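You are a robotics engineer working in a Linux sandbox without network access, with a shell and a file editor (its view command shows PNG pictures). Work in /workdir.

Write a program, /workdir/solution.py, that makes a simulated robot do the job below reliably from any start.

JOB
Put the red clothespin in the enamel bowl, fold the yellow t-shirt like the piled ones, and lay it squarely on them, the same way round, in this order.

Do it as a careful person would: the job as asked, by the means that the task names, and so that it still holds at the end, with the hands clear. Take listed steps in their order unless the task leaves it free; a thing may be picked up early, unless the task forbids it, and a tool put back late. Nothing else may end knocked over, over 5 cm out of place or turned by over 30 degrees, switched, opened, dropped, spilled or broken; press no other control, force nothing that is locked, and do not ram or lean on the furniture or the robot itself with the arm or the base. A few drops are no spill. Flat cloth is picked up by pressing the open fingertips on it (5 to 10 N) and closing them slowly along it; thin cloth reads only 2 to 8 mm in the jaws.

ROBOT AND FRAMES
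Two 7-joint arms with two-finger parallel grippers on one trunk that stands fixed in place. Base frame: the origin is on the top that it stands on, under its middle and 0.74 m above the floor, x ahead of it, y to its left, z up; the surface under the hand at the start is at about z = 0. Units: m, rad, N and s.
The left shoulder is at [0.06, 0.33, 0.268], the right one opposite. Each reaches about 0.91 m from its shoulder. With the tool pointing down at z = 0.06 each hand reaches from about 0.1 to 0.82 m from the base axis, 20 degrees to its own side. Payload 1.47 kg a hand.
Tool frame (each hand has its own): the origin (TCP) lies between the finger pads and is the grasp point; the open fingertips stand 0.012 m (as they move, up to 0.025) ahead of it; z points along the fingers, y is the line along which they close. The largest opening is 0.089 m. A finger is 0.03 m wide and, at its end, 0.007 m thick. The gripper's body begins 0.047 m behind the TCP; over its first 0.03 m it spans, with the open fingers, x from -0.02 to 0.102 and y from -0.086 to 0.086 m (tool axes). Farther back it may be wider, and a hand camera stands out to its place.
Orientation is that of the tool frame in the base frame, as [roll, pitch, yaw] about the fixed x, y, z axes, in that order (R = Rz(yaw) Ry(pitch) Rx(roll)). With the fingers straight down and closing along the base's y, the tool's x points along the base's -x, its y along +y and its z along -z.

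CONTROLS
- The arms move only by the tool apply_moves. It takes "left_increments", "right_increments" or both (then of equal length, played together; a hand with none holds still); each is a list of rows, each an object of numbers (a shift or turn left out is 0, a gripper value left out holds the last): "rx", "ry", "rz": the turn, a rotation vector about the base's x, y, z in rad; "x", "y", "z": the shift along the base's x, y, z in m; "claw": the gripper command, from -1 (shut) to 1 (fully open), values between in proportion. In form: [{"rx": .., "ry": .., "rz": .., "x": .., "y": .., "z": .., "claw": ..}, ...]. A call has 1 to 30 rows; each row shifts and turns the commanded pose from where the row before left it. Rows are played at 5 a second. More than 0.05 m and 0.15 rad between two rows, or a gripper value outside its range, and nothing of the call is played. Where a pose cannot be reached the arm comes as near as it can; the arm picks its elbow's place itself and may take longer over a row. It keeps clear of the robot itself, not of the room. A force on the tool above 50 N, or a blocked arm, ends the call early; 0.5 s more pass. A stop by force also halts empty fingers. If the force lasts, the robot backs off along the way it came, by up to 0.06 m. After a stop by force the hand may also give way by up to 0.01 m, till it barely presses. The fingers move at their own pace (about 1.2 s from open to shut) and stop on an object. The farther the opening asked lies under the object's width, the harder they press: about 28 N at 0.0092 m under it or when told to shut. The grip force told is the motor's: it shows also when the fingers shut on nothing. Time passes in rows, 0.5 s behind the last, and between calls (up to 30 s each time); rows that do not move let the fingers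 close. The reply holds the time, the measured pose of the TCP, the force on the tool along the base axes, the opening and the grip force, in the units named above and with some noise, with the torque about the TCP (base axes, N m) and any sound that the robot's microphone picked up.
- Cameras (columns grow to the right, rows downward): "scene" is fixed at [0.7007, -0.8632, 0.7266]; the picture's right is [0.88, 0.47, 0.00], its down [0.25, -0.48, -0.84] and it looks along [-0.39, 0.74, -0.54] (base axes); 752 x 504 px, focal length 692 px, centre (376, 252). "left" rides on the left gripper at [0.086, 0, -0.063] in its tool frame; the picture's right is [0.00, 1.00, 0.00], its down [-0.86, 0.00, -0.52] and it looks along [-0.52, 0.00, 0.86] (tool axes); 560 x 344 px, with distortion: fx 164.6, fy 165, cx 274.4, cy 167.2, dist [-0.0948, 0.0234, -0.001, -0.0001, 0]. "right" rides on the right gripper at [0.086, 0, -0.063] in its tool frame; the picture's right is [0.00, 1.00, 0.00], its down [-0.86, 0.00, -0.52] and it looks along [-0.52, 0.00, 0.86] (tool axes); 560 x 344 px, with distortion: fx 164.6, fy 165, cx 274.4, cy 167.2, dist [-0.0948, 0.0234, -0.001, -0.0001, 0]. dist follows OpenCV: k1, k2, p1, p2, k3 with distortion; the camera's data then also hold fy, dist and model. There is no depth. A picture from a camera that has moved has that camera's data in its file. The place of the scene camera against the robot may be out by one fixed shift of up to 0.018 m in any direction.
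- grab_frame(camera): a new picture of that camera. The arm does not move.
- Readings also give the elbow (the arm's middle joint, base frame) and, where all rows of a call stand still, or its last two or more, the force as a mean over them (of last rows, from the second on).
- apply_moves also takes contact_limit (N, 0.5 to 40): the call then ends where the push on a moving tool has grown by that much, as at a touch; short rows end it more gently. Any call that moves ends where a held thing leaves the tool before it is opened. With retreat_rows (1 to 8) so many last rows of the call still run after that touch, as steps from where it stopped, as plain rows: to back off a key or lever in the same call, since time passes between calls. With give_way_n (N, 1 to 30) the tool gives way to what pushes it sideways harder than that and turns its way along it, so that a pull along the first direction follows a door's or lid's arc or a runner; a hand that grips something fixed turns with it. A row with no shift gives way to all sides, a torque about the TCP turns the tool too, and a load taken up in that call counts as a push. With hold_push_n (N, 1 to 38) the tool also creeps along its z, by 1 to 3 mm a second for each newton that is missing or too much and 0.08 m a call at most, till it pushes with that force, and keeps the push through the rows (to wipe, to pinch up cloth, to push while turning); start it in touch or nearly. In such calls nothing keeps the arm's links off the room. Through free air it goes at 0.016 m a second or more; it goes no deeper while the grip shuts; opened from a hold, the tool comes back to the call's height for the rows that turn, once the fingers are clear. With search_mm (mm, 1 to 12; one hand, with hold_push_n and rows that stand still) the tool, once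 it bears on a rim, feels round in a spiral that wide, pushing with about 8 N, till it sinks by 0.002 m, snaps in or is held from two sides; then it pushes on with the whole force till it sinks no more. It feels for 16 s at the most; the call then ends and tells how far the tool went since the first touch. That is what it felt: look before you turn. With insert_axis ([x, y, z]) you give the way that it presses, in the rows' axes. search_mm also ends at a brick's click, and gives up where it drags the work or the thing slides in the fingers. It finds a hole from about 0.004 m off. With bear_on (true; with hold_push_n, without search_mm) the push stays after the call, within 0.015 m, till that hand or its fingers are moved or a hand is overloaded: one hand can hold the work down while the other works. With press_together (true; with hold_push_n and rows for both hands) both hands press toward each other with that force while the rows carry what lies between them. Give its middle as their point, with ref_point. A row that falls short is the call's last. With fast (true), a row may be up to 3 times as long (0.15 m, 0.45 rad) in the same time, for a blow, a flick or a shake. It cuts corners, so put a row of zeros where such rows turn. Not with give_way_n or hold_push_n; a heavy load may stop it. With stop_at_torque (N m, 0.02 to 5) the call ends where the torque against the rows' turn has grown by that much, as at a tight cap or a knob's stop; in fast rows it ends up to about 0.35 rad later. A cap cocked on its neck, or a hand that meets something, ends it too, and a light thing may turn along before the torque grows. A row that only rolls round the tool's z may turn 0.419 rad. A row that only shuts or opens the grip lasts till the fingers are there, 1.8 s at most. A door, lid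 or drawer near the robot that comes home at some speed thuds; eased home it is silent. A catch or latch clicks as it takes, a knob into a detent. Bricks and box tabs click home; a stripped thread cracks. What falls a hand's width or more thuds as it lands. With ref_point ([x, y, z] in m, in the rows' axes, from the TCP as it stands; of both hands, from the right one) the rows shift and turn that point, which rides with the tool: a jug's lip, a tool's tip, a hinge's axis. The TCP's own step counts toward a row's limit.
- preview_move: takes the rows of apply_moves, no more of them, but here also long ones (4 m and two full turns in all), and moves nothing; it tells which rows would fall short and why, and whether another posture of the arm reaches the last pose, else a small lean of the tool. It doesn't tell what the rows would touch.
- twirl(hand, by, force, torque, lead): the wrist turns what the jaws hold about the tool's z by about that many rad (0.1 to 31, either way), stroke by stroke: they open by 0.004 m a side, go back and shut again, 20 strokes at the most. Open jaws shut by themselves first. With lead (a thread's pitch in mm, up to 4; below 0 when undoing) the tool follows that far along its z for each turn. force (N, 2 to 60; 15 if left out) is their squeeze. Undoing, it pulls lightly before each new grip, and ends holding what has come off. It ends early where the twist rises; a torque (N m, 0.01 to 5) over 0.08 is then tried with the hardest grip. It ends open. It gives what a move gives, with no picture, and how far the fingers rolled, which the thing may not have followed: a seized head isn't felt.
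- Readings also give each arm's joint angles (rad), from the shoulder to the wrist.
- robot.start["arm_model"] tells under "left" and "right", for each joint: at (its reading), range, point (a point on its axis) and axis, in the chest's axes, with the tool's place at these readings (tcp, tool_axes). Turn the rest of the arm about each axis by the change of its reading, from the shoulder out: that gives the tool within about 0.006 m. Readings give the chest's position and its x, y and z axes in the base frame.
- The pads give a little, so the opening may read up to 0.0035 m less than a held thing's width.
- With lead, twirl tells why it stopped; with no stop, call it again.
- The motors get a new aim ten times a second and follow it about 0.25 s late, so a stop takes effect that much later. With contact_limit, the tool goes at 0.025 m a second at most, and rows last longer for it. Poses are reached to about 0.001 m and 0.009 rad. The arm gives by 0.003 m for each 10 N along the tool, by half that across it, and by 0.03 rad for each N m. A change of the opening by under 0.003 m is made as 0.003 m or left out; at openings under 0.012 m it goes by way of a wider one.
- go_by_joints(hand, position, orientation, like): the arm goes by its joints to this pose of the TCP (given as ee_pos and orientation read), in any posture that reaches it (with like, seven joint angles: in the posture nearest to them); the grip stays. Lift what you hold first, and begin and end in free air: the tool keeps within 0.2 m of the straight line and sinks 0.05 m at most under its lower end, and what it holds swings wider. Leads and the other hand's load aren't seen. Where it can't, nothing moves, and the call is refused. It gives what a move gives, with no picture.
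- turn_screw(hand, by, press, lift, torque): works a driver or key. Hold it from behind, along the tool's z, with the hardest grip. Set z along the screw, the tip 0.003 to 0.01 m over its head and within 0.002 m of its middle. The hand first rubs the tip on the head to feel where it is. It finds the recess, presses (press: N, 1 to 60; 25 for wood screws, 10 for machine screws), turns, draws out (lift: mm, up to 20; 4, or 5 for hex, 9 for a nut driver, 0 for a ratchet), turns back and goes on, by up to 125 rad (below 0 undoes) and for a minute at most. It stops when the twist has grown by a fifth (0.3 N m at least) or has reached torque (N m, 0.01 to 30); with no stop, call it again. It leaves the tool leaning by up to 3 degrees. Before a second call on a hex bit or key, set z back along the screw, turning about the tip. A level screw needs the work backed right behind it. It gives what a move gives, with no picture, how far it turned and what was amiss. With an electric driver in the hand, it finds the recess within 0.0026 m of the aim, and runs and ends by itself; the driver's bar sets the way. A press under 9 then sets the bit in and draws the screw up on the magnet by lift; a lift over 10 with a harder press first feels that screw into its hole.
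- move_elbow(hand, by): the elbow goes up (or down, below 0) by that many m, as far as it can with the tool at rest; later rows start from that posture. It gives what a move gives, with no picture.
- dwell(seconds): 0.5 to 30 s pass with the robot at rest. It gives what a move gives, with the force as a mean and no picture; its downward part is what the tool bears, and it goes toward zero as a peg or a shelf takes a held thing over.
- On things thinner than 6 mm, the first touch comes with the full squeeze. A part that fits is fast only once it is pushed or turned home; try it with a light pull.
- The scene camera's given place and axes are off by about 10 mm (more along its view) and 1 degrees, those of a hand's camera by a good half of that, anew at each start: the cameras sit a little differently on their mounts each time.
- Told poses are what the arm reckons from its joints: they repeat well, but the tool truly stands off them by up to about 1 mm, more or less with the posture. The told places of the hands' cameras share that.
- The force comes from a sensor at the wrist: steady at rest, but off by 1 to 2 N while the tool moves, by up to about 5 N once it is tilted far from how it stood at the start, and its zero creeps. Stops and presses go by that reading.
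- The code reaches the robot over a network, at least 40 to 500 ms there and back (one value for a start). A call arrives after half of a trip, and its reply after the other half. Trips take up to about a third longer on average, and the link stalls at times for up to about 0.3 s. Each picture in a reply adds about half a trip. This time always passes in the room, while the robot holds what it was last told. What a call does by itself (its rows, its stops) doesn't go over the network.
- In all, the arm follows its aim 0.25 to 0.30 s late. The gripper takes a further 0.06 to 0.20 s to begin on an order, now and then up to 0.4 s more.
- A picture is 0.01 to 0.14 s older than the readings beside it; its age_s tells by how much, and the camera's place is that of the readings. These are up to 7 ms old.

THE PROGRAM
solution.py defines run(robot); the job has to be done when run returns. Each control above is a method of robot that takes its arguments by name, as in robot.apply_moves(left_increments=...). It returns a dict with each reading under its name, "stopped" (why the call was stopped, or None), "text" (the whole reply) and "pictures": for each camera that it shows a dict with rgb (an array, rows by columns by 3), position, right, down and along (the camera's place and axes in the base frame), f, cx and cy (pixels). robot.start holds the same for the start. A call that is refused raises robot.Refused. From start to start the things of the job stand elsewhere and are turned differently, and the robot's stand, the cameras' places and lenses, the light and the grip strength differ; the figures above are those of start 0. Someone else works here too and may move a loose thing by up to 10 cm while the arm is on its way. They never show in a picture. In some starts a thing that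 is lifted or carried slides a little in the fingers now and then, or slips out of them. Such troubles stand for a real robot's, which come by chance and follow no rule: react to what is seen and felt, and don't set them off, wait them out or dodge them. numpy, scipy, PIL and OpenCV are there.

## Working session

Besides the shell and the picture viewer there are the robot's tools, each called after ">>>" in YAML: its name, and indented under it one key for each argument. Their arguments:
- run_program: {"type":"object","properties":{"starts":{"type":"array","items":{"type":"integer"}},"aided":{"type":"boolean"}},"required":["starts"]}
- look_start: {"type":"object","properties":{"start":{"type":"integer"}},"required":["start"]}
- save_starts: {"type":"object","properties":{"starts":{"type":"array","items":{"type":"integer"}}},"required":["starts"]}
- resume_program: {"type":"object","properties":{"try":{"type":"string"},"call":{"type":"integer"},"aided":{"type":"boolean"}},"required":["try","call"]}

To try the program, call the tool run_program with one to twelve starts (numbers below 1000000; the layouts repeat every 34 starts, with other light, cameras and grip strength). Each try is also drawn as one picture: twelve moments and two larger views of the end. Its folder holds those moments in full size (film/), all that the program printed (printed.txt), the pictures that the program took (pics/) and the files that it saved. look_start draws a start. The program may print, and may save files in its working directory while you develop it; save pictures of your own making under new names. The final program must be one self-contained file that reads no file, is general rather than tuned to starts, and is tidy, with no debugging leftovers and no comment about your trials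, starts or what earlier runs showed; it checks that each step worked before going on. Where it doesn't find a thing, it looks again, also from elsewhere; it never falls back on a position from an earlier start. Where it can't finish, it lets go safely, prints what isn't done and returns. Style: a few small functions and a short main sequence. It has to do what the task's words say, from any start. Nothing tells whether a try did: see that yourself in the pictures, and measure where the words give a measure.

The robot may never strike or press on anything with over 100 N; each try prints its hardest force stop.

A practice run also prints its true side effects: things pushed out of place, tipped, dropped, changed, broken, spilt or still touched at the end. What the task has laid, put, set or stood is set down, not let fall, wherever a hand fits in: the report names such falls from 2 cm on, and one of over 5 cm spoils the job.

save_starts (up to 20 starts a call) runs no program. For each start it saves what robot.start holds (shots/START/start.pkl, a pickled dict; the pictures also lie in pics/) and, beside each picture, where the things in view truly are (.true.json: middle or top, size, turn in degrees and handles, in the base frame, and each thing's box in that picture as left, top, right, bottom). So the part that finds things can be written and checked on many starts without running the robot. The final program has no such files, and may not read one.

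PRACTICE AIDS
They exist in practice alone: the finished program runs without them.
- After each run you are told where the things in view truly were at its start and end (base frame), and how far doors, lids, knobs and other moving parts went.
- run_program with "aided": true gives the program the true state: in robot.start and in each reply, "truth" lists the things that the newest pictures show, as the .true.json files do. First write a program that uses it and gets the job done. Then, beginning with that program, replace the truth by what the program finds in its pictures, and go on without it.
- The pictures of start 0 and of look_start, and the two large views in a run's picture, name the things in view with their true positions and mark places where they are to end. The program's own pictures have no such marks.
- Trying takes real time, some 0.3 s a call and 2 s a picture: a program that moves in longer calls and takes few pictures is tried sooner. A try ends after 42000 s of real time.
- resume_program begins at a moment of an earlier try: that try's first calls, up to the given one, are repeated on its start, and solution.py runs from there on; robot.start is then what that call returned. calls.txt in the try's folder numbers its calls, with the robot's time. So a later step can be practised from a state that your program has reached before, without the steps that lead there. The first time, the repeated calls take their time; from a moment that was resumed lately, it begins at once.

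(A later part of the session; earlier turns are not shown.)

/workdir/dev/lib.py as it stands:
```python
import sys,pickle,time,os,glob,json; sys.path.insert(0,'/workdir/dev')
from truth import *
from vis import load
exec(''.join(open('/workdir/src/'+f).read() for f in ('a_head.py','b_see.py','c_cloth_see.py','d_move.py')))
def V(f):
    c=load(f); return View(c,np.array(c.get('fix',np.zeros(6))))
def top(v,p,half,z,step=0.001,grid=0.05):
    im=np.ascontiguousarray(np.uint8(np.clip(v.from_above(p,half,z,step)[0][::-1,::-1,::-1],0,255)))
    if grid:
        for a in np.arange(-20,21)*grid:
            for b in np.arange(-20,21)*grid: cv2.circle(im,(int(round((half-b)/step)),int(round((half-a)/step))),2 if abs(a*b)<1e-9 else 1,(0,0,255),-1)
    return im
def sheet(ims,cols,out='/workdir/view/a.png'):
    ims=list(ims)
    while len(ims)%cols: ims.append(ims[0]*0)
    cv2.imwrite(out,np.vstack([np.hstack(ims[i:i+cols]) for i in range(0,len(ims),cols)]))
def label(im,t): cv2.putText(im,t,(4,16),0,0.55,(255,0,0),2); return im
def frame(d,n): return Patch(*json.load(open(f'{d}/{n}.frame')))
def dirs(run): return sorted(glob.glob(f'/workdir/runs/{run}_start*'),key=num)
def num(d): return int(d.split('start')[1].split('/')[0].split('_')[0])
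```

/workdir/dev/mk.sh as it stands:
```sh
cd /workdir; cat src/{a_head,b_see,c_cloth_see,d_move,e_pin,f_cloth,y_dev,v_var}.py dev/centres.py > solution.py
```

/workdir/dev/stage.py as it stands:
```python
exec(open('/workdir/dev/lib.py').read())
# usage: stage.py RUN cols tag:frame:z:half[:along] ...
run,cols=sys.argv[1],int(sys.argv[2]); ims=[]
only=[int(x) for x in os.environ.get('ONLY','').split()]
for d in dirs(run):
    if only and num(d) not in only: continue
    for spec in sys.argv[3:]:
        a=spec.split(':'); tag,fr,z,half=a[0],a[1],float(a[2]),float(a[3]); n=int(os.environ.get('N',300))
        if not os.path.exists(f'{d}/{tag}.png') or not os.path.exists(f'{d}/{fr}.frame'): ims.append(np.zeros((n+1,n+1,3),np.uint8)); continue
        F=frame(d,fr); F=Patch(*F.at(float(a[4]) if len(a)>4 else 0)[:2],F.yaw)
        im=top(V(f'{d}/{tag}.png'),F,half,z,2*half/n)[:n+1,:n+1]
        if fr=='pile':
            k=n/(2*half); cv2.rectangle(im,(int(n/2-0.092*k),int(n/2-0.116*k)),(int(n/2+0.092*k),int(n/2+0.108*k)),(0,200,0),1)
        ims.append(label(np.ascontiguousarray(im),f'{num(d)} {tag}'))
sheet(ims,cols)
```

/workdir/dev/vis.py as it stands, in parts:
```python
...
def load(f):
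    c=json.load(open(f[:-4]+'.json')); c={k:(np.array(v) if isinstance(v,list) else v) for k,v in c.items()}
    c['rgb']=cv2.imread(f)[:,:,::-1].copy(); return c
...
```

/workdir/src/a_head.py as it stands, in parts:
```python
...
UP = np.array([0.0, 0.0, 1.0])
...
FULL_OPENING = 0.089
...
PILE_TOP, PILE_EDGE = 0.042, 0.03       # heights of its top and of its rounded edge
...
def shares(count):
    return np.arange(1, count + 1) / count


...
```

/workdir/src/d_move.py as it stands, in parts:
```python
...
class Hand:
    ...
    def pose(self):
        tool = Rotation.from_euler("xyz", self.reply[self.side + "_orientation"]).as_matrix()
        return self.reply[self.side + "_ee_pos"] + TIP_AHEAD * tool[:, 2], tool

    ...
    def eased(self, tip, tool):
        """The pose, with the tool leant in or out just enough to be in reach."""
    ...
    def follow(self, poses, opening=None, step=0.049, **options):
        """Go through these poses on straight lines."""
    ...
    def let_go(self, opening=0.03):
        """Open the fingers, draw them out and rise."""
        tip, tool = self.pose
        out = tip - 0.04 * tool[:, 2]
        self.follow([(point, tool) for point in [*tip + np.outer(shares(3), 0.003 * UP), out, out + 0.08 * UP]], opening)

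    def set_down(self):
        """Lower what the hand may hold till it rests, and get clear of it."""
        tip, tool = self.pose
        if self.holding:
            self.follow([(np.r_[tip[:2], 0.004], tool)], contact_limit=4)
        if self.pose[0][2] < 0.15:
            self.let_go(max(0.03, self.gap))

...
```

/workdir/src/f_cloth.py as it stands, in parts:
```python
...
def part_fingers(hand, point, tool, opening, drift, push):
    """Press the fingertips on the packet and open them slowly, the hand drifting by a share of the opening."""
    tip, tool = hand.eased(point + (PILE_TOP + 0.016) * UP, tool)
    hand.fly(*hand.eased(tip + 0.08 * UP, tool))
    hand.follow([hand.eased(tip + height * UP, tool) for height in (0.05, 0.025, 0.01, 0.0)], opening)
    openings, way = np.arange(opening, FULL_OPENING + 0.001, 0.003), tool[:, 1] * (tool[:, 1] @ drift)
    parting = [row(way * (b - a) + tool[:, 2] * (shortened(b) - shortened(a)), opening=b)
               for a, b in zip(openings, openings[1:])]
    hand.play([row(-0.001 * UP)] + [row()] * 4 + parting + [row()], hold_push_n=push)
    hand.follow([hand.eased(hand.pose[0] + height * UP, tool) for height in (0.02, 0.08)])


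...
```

```bash
cd /workdir && python3 - <<'E'
import json,numpy as np
P=json.load(open('dev/piles.json'))
for k in sorted(P,key=int):
    x,y,a=P[k][:3]; print(k,np.round([x,y,a],2).tolist(),'r %.2f'%np.hypot(x-0.06,y+0.33),end=' | ')
E
python3 - <<'E'
p='/workdir/src/d_move.py'; s=open(p).read()
s=s.replace('''        self.follow([(point, tool) for point in [*tip + np.outer(shares(3), 0.003 * UP), out, out + 0.08 * UP]], opening)
''','''        points = [tip + 0.003 * t * UP for t in shares(3)] + [out, out + 0.08 * UP]
        self.follow([(point, tool) for point in points], opening)
''').replace("if self.pose[0][2] < 0.15:","if self.pose[0][2] < 0.11:")
open(p,'w').write(s)
p='/workdir/src/f_cloth.py'; s=open(p).read()
s=s.replace('''    tip, tool = hand.eased(point + (PILE_TOP + 0.016) * UP, tool)
''','''    tip = point + (PILE_TOP + 0.016) * UP
    tip, tool = hand.eased(tip, hand.eased(tip + drift * (FULL_OPENING - opening), tool)[1])
''')
open(p,'w').write(s)
E
bash dev/mk.sh; python3 dev/mock.py 29 14 23 21
```

```text
0 [0.77, -0.48, 61.0] r 0.72 | 1 [0.26, -0.63, 33.0] r 0.36 | 2 [0.76, -0.48, 46.0] r 0.71 | 4 [0.27, -0.68, -18.0] r 0.41 | 7 [0.28, -0.61, 6.0] r 0.36 | 9 [0.29, -0.48, -13.0] r 0.27 | 11 [0.64, -0.46, 77.0] r 0.59 | 13 [0.66, -0.54, 27.0] r 0.63 | 14 [0.71, -0.48, 37.0] r 0.67 | 16 [0.3, -0.49, 34.0] r 0.29 | 18 [0.64, -0.49, 31.0] r 0.61 | 19 [0.27, -0.59, 15.0] r 0.33 | 20 [0.69, -0.55, 57.0] r 0.67 | 21 [0.24, -0.52, -5.0] r 0.26 | 22 [0.36, -0.72, -16.0] r 0.49 | 23 [0.68, -0.48, 14.0] r 0.64 | 24 [0.2, -0.58, -10.0] r 0.29 | 25 [0.29, -0.64, 252.0] r 0.38 | 26 [0.71, -0.54, 19.0] r 0.68 | 27 [0.32, -0.61, 22.0] r 0.38 | 28 [0.32, -0.55, -26.0] r 0.34 | 30 [0.34, -0.66, 18.0] r 0.43 | 31 [0.34, -0.42, 34.0] r 0.30 | 33 [0.3, -0.58, 12.0] r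 0.35 | start 29
e0 0 0 214 186 180 0 | e1 0 0 214 186 180 0 | e2 0 0 214 186 180 0 | The t-shirt lies within 0.6 cm of the pile's size and edges.
  clock 182
start 14
e0 0 0 214 186 180 0 | e1 0 0 214 186 180 0 | e2 0 0 214 186 180 0 | The t-shirt lies within 0.6 cm of the pile's size and edges.
  clock 170
start 23
e0 0 0 214 186 180 0 | e1 0 0 214 186 180 0 | e2 0 0 214 186 180 0 | The t-shirt lies within 0.6 cm of the pile's size and edges.
  clock 170
start 21
e0 0 0 214 186 180 0 | e1 0 0 214 186 180 0 | e2 0 0 214 186 180 0 | The t-shirt lies within 0.6 cm of the pile's size and edges.
  clock 182
```

>>> run_program:
  starts: [41,47,50,52,53,55,57,58,61,62,63,67]

```text
start 41: the program ran to its end; ended at 232 s after 103 calls; force stops 0; side effects: none; picture: runs/018_start41/film.png
truly, at the start (base frame, m): red clothespin middle [0.454, 0.047, 0.008], turned 144.0 degrees; enamel bowl middle [0.615, 0.199, 0.025], turned 74.0 degrees; yellow t-shirt middle [0.399, -0.247, 0.002], its own corners (two of the hem, then the upper outer ends) [[0.178, -0.427, 0.002], [0.158, -0.095, 0.002], [0.498, 0.011, 0.003], [0.53, -0.491, 0.003]], the middle of its top edge [0.601, -0.234, 0.002], 100% lying open; blue clothespin middle [0.603, 0.203, 0.012], turned 82.0 degrees; green clothespin middle [0.626, 0.196, 0.012], turned -110.0 degrees
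truly, at the end (base frame, m): red clothespin middle [0.617, 0.192, 0.028], turned 162.0 degrees; enamel bowl middle [0.615, 0.199, 0.025], turned 74.0 degrees; yellow t-shirt middle [0.27, -0.611, 0.055], its own corners (two of the hem, then the upper outer ends) [[0.36, -0.537, 0.048], [0.331, -0.658, 0.051], [0.307, -0.566, 0.053], [0.309, -0.648, 0.047]], the middle of its top edge [0.387, -0.595, 0.048], 28% lying open; folded blue t-shirt middle [0.287, -0.61, 0.031], turned -85.0 degrees
e0 14 0 194 186 178 -1 | e1 -4 2 217 186 176 3 | e2 -3 2 218 191 190 1 | The t-shirt lies within 1.2 cm of the pile's size and edges.

start 47: the program ran to its end; ended at 204 s after 109 calls; force stops 0; side effects: none; picture: runs/018_start47/film.png
truly, at the start (base frame, m): red clothespin middle [0.215, 0.086, 0.008], turned 36.0 degrees; enamel bowl middle [0.295, 0.233, 0.025], turned 98.0 degrees; yellow t-shirt middle [0.446, -0.167, 0.002], its own corners (two of the hem, then the upper outer ends) [[0.401, -0.449, 0.002], [0.164, -0.214, 0.002], [0.347, 0.092, 0.003], [0.706, -0.263, 0.003]], the middle of its top edge [0.588, -0.023, 0.002], 100% lying open; green clothespin middle [0.307, 0.234, 0.012], turned -86.0 degrees; blue clothespin middle [0.283, 0.231, 0.012], turned 106.0 degrees
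truly, at the end (base frame, m): red clothespin middle [0.29, 0.231, 0.028], turned 7.0 degrees; enamel bowl middle [0.295, 0.233, 0.025], turned 98.0 degrees; yellow t-shirt middle [0.651, -0.538, 0.055], its own corners (two of the hem, then the upper outer ends) [[0.704, -0.453, 0.051], [0.73, -0.552, 0.055], [0.679, -0.53, 0.05], [0.703, -0.558, 0.052]], the middle of its top edge [0.757, -0.479, 0.049], 28% lying open; blue clothespin middle [0.283, 0.231, 0.012], turned 106.0 degrees; green clothespin middle [0.307, 0.234, 0.012], turned -86.0 degrees
e0 17 -4 192 178 160 -1 | e1 2 -2 213 179 162 0 | e2 3 0 215 183 172 0 | e3 3 1 215 185 174 0 | The t-shirt lies within 0.8 cm of the pile's size and edges.

start 50: the program ran to its end; ended at 174 s after 97 calls; force stops 0; side effects: none; picture: runs/018_start50/film.png
truly, at the start (base frame, m): red clothespin middle [0.199, 0.316, 0.008], turned 79.0 degrees; enamel bowl middle [0.473, 0.37, 0.025], turned -21.0 degrees; yellow t-shirt middle [0.364, -0.104, 0.002], its own corners (two of the hem, then the upper outer ends) [[0.114, -0.241, 0.002], [0.154, 0.089, 0.002], [0.508, 0.133, 0.003], [0.448, -0.368, 0.003]], the middle of its top edge [0.565, -0.128, 0.002], 100% lying open
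truly, at the end (base frame, m): red clothespin middle [0.466, 0.372, 0.028], turned 63.0 degrees; enamel bowl middle [0.473, 0.37, 0.025], turned -21.0 degrees; yellow t-shirt middle [0.293, -0.497, 0.055], its own corners (two of the hem, then the upper outer ends) [[0.33, -0.418, 0.049], [0.366, -0.491, 0.054], [0.304, -0.444, 0.058], [0.333, -0.496, 0.046]], the middle of its top edge [0.39, -0.423, 0.043], 29% lying open; folded blue t-shirt middle [0.302, -0.488, 0.031], turned -57.0 degrees; folded green t-shirt middle [0.314, -0.492, 0.01], turned -59.0 degrees
e0 6 -3 214 187 180 2 | e1 2 -4 221 188 182 0 | e2 2 -4 221 191 188 2 | The t-shirt lies within 1.5 cm of the pile's size and edges.

start 52: the program ran to its end; ended at 157 s after 97 calls; force stops 0; side effects: none; picture: runs/018_start52/film.png
truly, at the start (base frame, m): red clothespin middle [0.253, -0.064, 0.008], turned 46.0 degrees; enamel bowl middle [0.216, 0.164, 0.025], turned 163.0 degrees; yellow t-shirt middle [0.469, -0.185, 0.002], its own corners (two of the hem, then the upper outer ends) [[0.405, -0.463, 0.002], [0.185, -0.212, 0.002], [0.389, 0.081, 0.003], [0.721, -0.299, 0.003]], the middle of its top edge [0.622, -0.051, 0.002], 100% lying open; blue clothespin middle [0.213, 0.153, 0.012], turned 171.0 degrees; green clothespin middle [0.22, 0.176, 0.012], turned -21.0 degrees; folded blue t-shirt middle [0.648, -0.485, 0.031], turned -58.0 degrees; folded green t-shirt middle [0.662, -0.489, 0.01], turned -61.0 degrees
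truly, at the end (base frame, m): red clothespin middle [0.215, 0.166, 0.028], turned 74.0 degrees; enamel bowl middle [0.216, 0.164, 0.025], turned 163.0 degrees; yellow t-shirt middle [0.626, -0.504, 0.055], its own corners (two of the hem, then the upper outer ends) [[0.68, -0.422, 0.049], [0.712, -0.5, 0.051], [0.651, -0.473, 0.051], [0.663, -0.509, 0.046]], the middle of its top edge [0.721, -0.443, 0.043], 27% lying open; green clothespin middle [0.22, 0.176, 0.012], turned -21.0 degrees; blue clothespin middle [0.213, 0.153, 0.012], turned 171.0 degrees
e0 -9 -4 213 185 176 -3 | e1 -14 -2 211 186 174 1 | e2 -14 -3 211 188 184 -2 | The t-shirt lies within 1.8 cm of the pile's size and edges.

start 53: the program ran to its end; ended at 187 s after 106 calls; force stops 0; side effects: none; picture: runs/018_start53/film.png
truly, at the start (base frame, m): red clothespin middle [0.152, -0.012, 0.008], turned 70.0 degrees; enamel bowl middle [0.308, 0.015, 0.025], turned 179.0 degrees; yellow t-shirt middle [0.384, -0.25, 0.002], its own corners (two of the hem, then the upper outer ends) [[0.153, -0.417, 0.002], [0.153, -0.084, 0.002], [0.499, 0.002, 0.003], [0.499, -0.502, 0.003]], the middle of its top edge [0.587, -0.25, 0.002], 100% lying open; blue clothespin middle [0.308, 0.003, 0.012], turned -173.0 degrees; green clothespin middle [0.308, 0.027, 0.012], turned -5.0 degrees; folded blue t-shirt middle [0.267, -0.59, 0.031], turned -75.0 degrees; folded green t-shirt middle [0.28, -0.588, 0.01], turned -78.0 degrees
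truly, at the end (base frame, m): red clothespin middle [0.308, 0.01, 0.028], turned 86.0 degrees; enamel bowl middle [0.308, 0.015, 0.025], turned 179.0 degrees; yellow t-shirt middle [0.254, -0.598, 0.055], its own corners (two of the hem, then the upper outer ends) [[0.23, -0.59, 0.048], [0.342, -0.624, 0.047], [0.288, -0.554, 0.062], [0.303, -0.632, 0.055]], the middle of its top edge [0.375, -0.582, 0.043], 29% lying open; folded blue t-shirt middle [0.267, -0.59, 0.031], turned -75.0 degrees
e0 7 -6 212 187 175 -5 | e1 1 -6 216 186 176 -4 | e2 1 -7 217 188 183 -4 | The t-shirt lies within 2.0 cm of the pile's size and edges.

start 55: the program ran to its end; ended at 229 s after 103 calls; force stops 0; side effects: none; picture: runs/018_start55/film.png
truly, at the start (base frame, m): red clothespin middle [0.307, 0.171, 0.008], turned -33.0 degrees; enamel bowl middle [0.477, 0.181, 0.025], turned -158.0 degrees; yellow t-shirt middle [0.384, -0.2, 0.002], its own corners (two of the hem, then the upper outer ends) [[0.153, -0.367, 0.002], [0.153, -0.034, 0.002], [0.499, 0.052, 0.003], [0.499, -0.452, 0.003]], the middle of its top edge [0.587, -0.2, 0.002], 100% lying open; blue clothespin middle [0.481, 0.169, 0.012], turned -150.0 degrees; green clothespin middle [0.472, 0.192, 0.012], turned 18.0 degrees
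truly, at the end (base frame, m): red clothespin middle [0.473, 0.181, 0.028], turned -73.0 degrees; enamel bowl middle [0.477, 0.181, 0.025], turned -158.0 degrees; yellow t-shirt middle [0.223, -0.518, 0.055], its own corners (two of the hem, then the upper outer ends) [[0.333, -0.469, 0.052], [0.292, -0.578, 0.052], [0.257, -0.532, 0.052], [0.256, -0.559, 0.047]], the middle of its top edge [0.34, -0.527, 0.043], 28% lying open
e0 5 -8 209 186 178 -2 | e1 0 -6 211 186 182 -1 | e2 1 -2 215 188 184 0 | The t-shirt lies within 1.0 cm of the pile's size and edges.

start 57: the program ran to its end; ended at 169 s after 104 calls; force stops 0; side effects: none; picture: runs/018_start57/film.png
truly, at the start (base frame, m): red clothespin middle [0.167, -0.077, 0.008], turned 160.0 degrees; enamel bowl middle [0.241, 0.155, 0.025], turned -98.0 degrees; yellow t-shirt middle [0.475, -0.195, 0.002], its own corners (two of the hem, then the upper outer ends) [[0.428, -0.477, 0.002], [0.194, -0.24, 0.002], [0.379, 0.065, 0.003], [0.735, -0.293, 0.003]], the middle of its top edge [0.619, -0.052, 0.002], 100% lying open; blue clothespin middle [0.252, 0.153, 0.012], turned -90.0 degrees; green clothespin middle [0.229, 0.157, 0.012], turned 78.0 degrees; folded blue t-shirt middle [0.685, -0.475, 0.031], turned -76.0 degrees; folded green t-shirt middle [0.692, -0.478, 0.01], turned -79.0 degrees
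truly, at the end (base frame, m): red clothespin middle [0.245, 0.154, 0.028], turned 166.0 degrees; enamel bowl middle [0.241, 0.155, 0.025], turned -98.0 degrees; yellow t-shirt middle [0.674, -0.476, 0.055], its own corners (two of the hem, then the upper outer ends) [[0.738, -0.42, 0.052], [0.744, -0.508, 0.048], [0.698, -0.423, 0.057], [0.719, -0.499, 0.048]], the middle of its top edge [0.79, -0.44, 0.049], 28% lying open; blue clothespin middle [0.252, 0.153, 0.012], turned -90.0 degrees; green clothespin middle [0.229, 0.157, 0.012], turned 78.0 degrees
e0 12 0 208 179 160 0 | e1 4 1 217 177 160 0 | e2 4 2 218 183 172 2 | e3 4 2 219 183 174 1 | The t-shirt lies within 1.0 cm of the pile's size and edges.

start 58: the program ran to its end; ended at 233 s after 114 calls; force stops 0; side effects: none; picture: runs/018_start58/film.png
truly, at the start (base frame, m): red clothespin middle [0.174, 0.26, 0.008], turned 31.0 degrees; enamel bowl middle [0.497, 0.259, 0.025], turned -62.0 degrees; yellow t-shirt middle [0.295, -0.113, 0.002], its own corners (two of the hem, then the upper outer ends) [[0.037, -0.235, 0.002], [0.097, 0.092, 0.002], [0.454, 0.114, 0.003], [0.362, -0.382, 0.003]], the middle of its top edge [0.494, -0.15, 0.002], 100% lying open; green clothespin middle [0.486, 0.253, 0.012], turned 114.0 degrees; blue clothespin middle [0.507, 0.264, 0.012], turned -54.0 degrees
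truly, at the end (base frame, m): red clothespin middle [0.496, 0.258, 0.028], turned -155.0 degrees; enamel bowl middle [0.497, 0.259, 0.025], turned -62.0 degrees; yellow t-shirt middle [0.316, -0.054, 0.007], its own corners (two of the hem, then the upper outer ends) [[0.09, 0.002, 0.007], [0.149, 0.104, 0.006], [0.393, -0.144, 0.012], [0.434, -0.075, 0.021]], the middle of its top edge [0.485, -0.157, 0.002], 55% lying open; folded blue t-shirt middle [0.198, -0.586, 0.031], turned -101.0 degrees
Not done: fold the yellow t-shirt; lay it squarely on the pile (the yellow t-shirt could not be folded).

start 61: the program ran to its end; ended at 222 s after 120 calls; force stops 0; side effects: none; picture: runs/018_start61/film.png
truly, at the start (base frame, m): red clothespin middle [0.216, 0.102, 0.008], turned -65.0 degrees; enamel bowl middle [0.569, 0.172, 0.025], turned -128.0 degrees; yellow t-shirt middle [0.425, -0.22, 0.002], its own corners (two of the hem, then the upper outer ends) [[0.195, -0.388, 0.002], [0.192, -0.055, 0.002], [0.538, 0.033, 0.003], [0.542, -0.472, 0.003]], the middle of its top edge [0.628, -0.219, 0.002], 100% lying open; green clothespin middle [0.56, 0.18, 0.012], turned 48.0 degrees; blue clothespin middle [0.579, 0.165, 0.012], turned -120.0 degrees
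truly, at the end (base frame, m): red clothespin middle [0.574, 0.186, 0.028], turned -42.0 degrees; enamel bowl middle [0.569, 0.172, 0.025], turned -128.0 degrees; yellow t-shirt middle [0.298, -0.604, 0.056], its own corners (two of the hem, then the upper outer ends) [[0.358, -0.523, 0.05], [0.341, -0.609, 0.049], [0.324, -0.565, 0.052], [0.335, -0.607, 0.05]], the middle of its top edge [0.402, -0.547, 0.052], 28% lying open; folded blue t-shirt middle [0.319, -0.597, 0.031], turned -65.0 degrees
e0 2 -2 214 178 150 2 | e1 -6 -1 215 182 148 1 | e2 -5 1 215 185 160 0 | e3 -5 2 215 188 162 0 | e4 -5 2 217 186 162 1 | The t-shirt lies within 1.0 cm of the pile's size and edges.

start 62: the program ran to its end; ended at 178 s after 100 calls; force stops 0; side effects: none; picture: runs/018_start62/film.png
truly, at the start (base frame, m): red clothespin middle [0.186, 0.206, 0.008], turned -12.0 degrees; enamel bowl middle [0.409, 0.405, 0.025], turned 70.0 degrees; yellow t-shirt middle [0.34, -0.067, 0.002], its own corners (two of the hem, then the upper outer ends) [[0.077, -0.177, 0.002], [0.152, 0.147, 0.002], [0.509, 0.152, 0.003], [0.395, -0.339, 0.003]], the middle of its top edge [0.537, -0.113, 0.002], 100% lying open; green clothespin middle [0.421, 0.401, 0.012], turned -114.0 degrees; blue clothespin middle [0.398, 0.409, 0.012], turned 78.0 degrees
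truly, at the end (base frame, m): red clothespin middle [0.414, 0.405, 0.028], turned 155.0 degrees; enamel bowl middle [0.409, 0.405, 0.025], turned 70.0 degrees; yellow t-shirt middle [0.304, -0.541, 0.055], its own corners (two of the hem, then the upper outer ends) [[0.427, -0.52, 0.053], [0.363, -0.622, 0.057], [0.35, -0.511, 0.058], [0.314, -0.584, 0.047]], the middle of its top edge [0.41, -0.588, 0.043], 28% lying open; folded blue t-shirt middle [0.317, -0.549, 0.031], turned -116.0 degrees
e0 3 0 209 188 186 1 | e1 0 1 214 188 186 3 | The t-shirt lies within 1.2 cm of the pile's size and edges.

start 63: the program ran to its end; ended at 218 s after 109 calls; force stops 0; side effects: none; picture: runs/018_start63/film.png
truly, at the start (base frame, m): red clothespin middle [0.418, 0.226, 0.008], turned -71.0 degrees; enamel bowl middle [0.489, 0.389, 0.025], turned 136.0 degrees; yellow t-shirt middle [0.309, -0.082, 0.002], its own corners (two of the hem, then the upper outer ends) [[0.058, -0.218, 0.002], [0.101, 0.113, 0.002], [0.455, 0.154, 0.003], [0.39, -0.346, 0.002]], the middle of its top edge [0.51, -0.108, 0.002], 100% lying open; blue clothespin middle [0.481, 0.381, 0.012], turned 144.0 degrees; green clothespin middle [0.498, 0.398, 0.012], turned -48.0 degrees
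truly, at the end (base frame, m): red clothespin middle [0.487, 0.39, 0.028], turned -134.0 degrees; enamel bowl middle [0.489, 0.389, 0.025], turned 136.0 degrees; yellow t-shirt middle [0.252, -0.519, 0.056], its own corners (two of the hem, then the upper outer ends) [[0.343, -0.485, 0.049], [0.305, -0.573, 0.049], [0.299, -0.495, 0.06], [0.279, -0.531, 0.05]], the middle of its top edge [0.374, -0.54, 0.043], 29% lying open; folded blue t-shirt middle [0.265, -0.528, 0.031], turned -107.0 degrees; folded green t-shirt middle [0.272, -0.538, 0.01], turned -110.0 degrees
e0 11 -1 206 181 166 0 | e1 1 0 217 183 158 -1 | e2 2 3 218 185 174 -1 | e3 2 5 219 186 174 1 | The t-shirt lies within 1.1 cm of the pile's size and edges.

start 67: the program ran to its end; ended at 206 s after 98 calls; force stops 0; side effects: none; picture: runs/018_start67/film.png
truly, at the start (base frame, m): red clothespin middle [0.393, 0.09, 0.008], turned 132.0 degrees; enamel bowl middle [0.624, 0.195, 0.025], turned -29.0 degrees; yellow t-shirt middle [0.406, -0.204, 0.002], its own corners (two of the hem, then the upper outer ends) [[0.181, -0.379, 0.002], [0.169, -0.046, 0.002], [0.512, 0.053, 0.003], [0.53, -0.452, 0.003]], the middle of its top edge [0.609, -0.196, 0.002], 100% lying open
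truly, at the end (base frame, m): red clothespin middle [0.625, 0.189, 0.028], turned 54.0 degrees; enamel bowl middle [0.624, 0.195, 0.025], turned -29.0 degrees; yellow t-shirt middle [0.286, -0.574, 0.055], its own corners (two of the hem, then the upper outer ends) [[0.377, -0.486, 0.051], [0.389, -0.613, 0.047], [0.31, -0.523, 0.054], [0.318, -0.606, 0.046]], the middle of its top edge [0.401, -0.545, 0.043], 28% lying open; folded blue t-shirt middle [0.299, -0.571, 0.031], turned -77.0 degrees
e0 2 0 217 188 190 0 | e1 0 0 217 188 190 0 | The t-shirt lies within 0.9 cm of the pile's size and edges.
```

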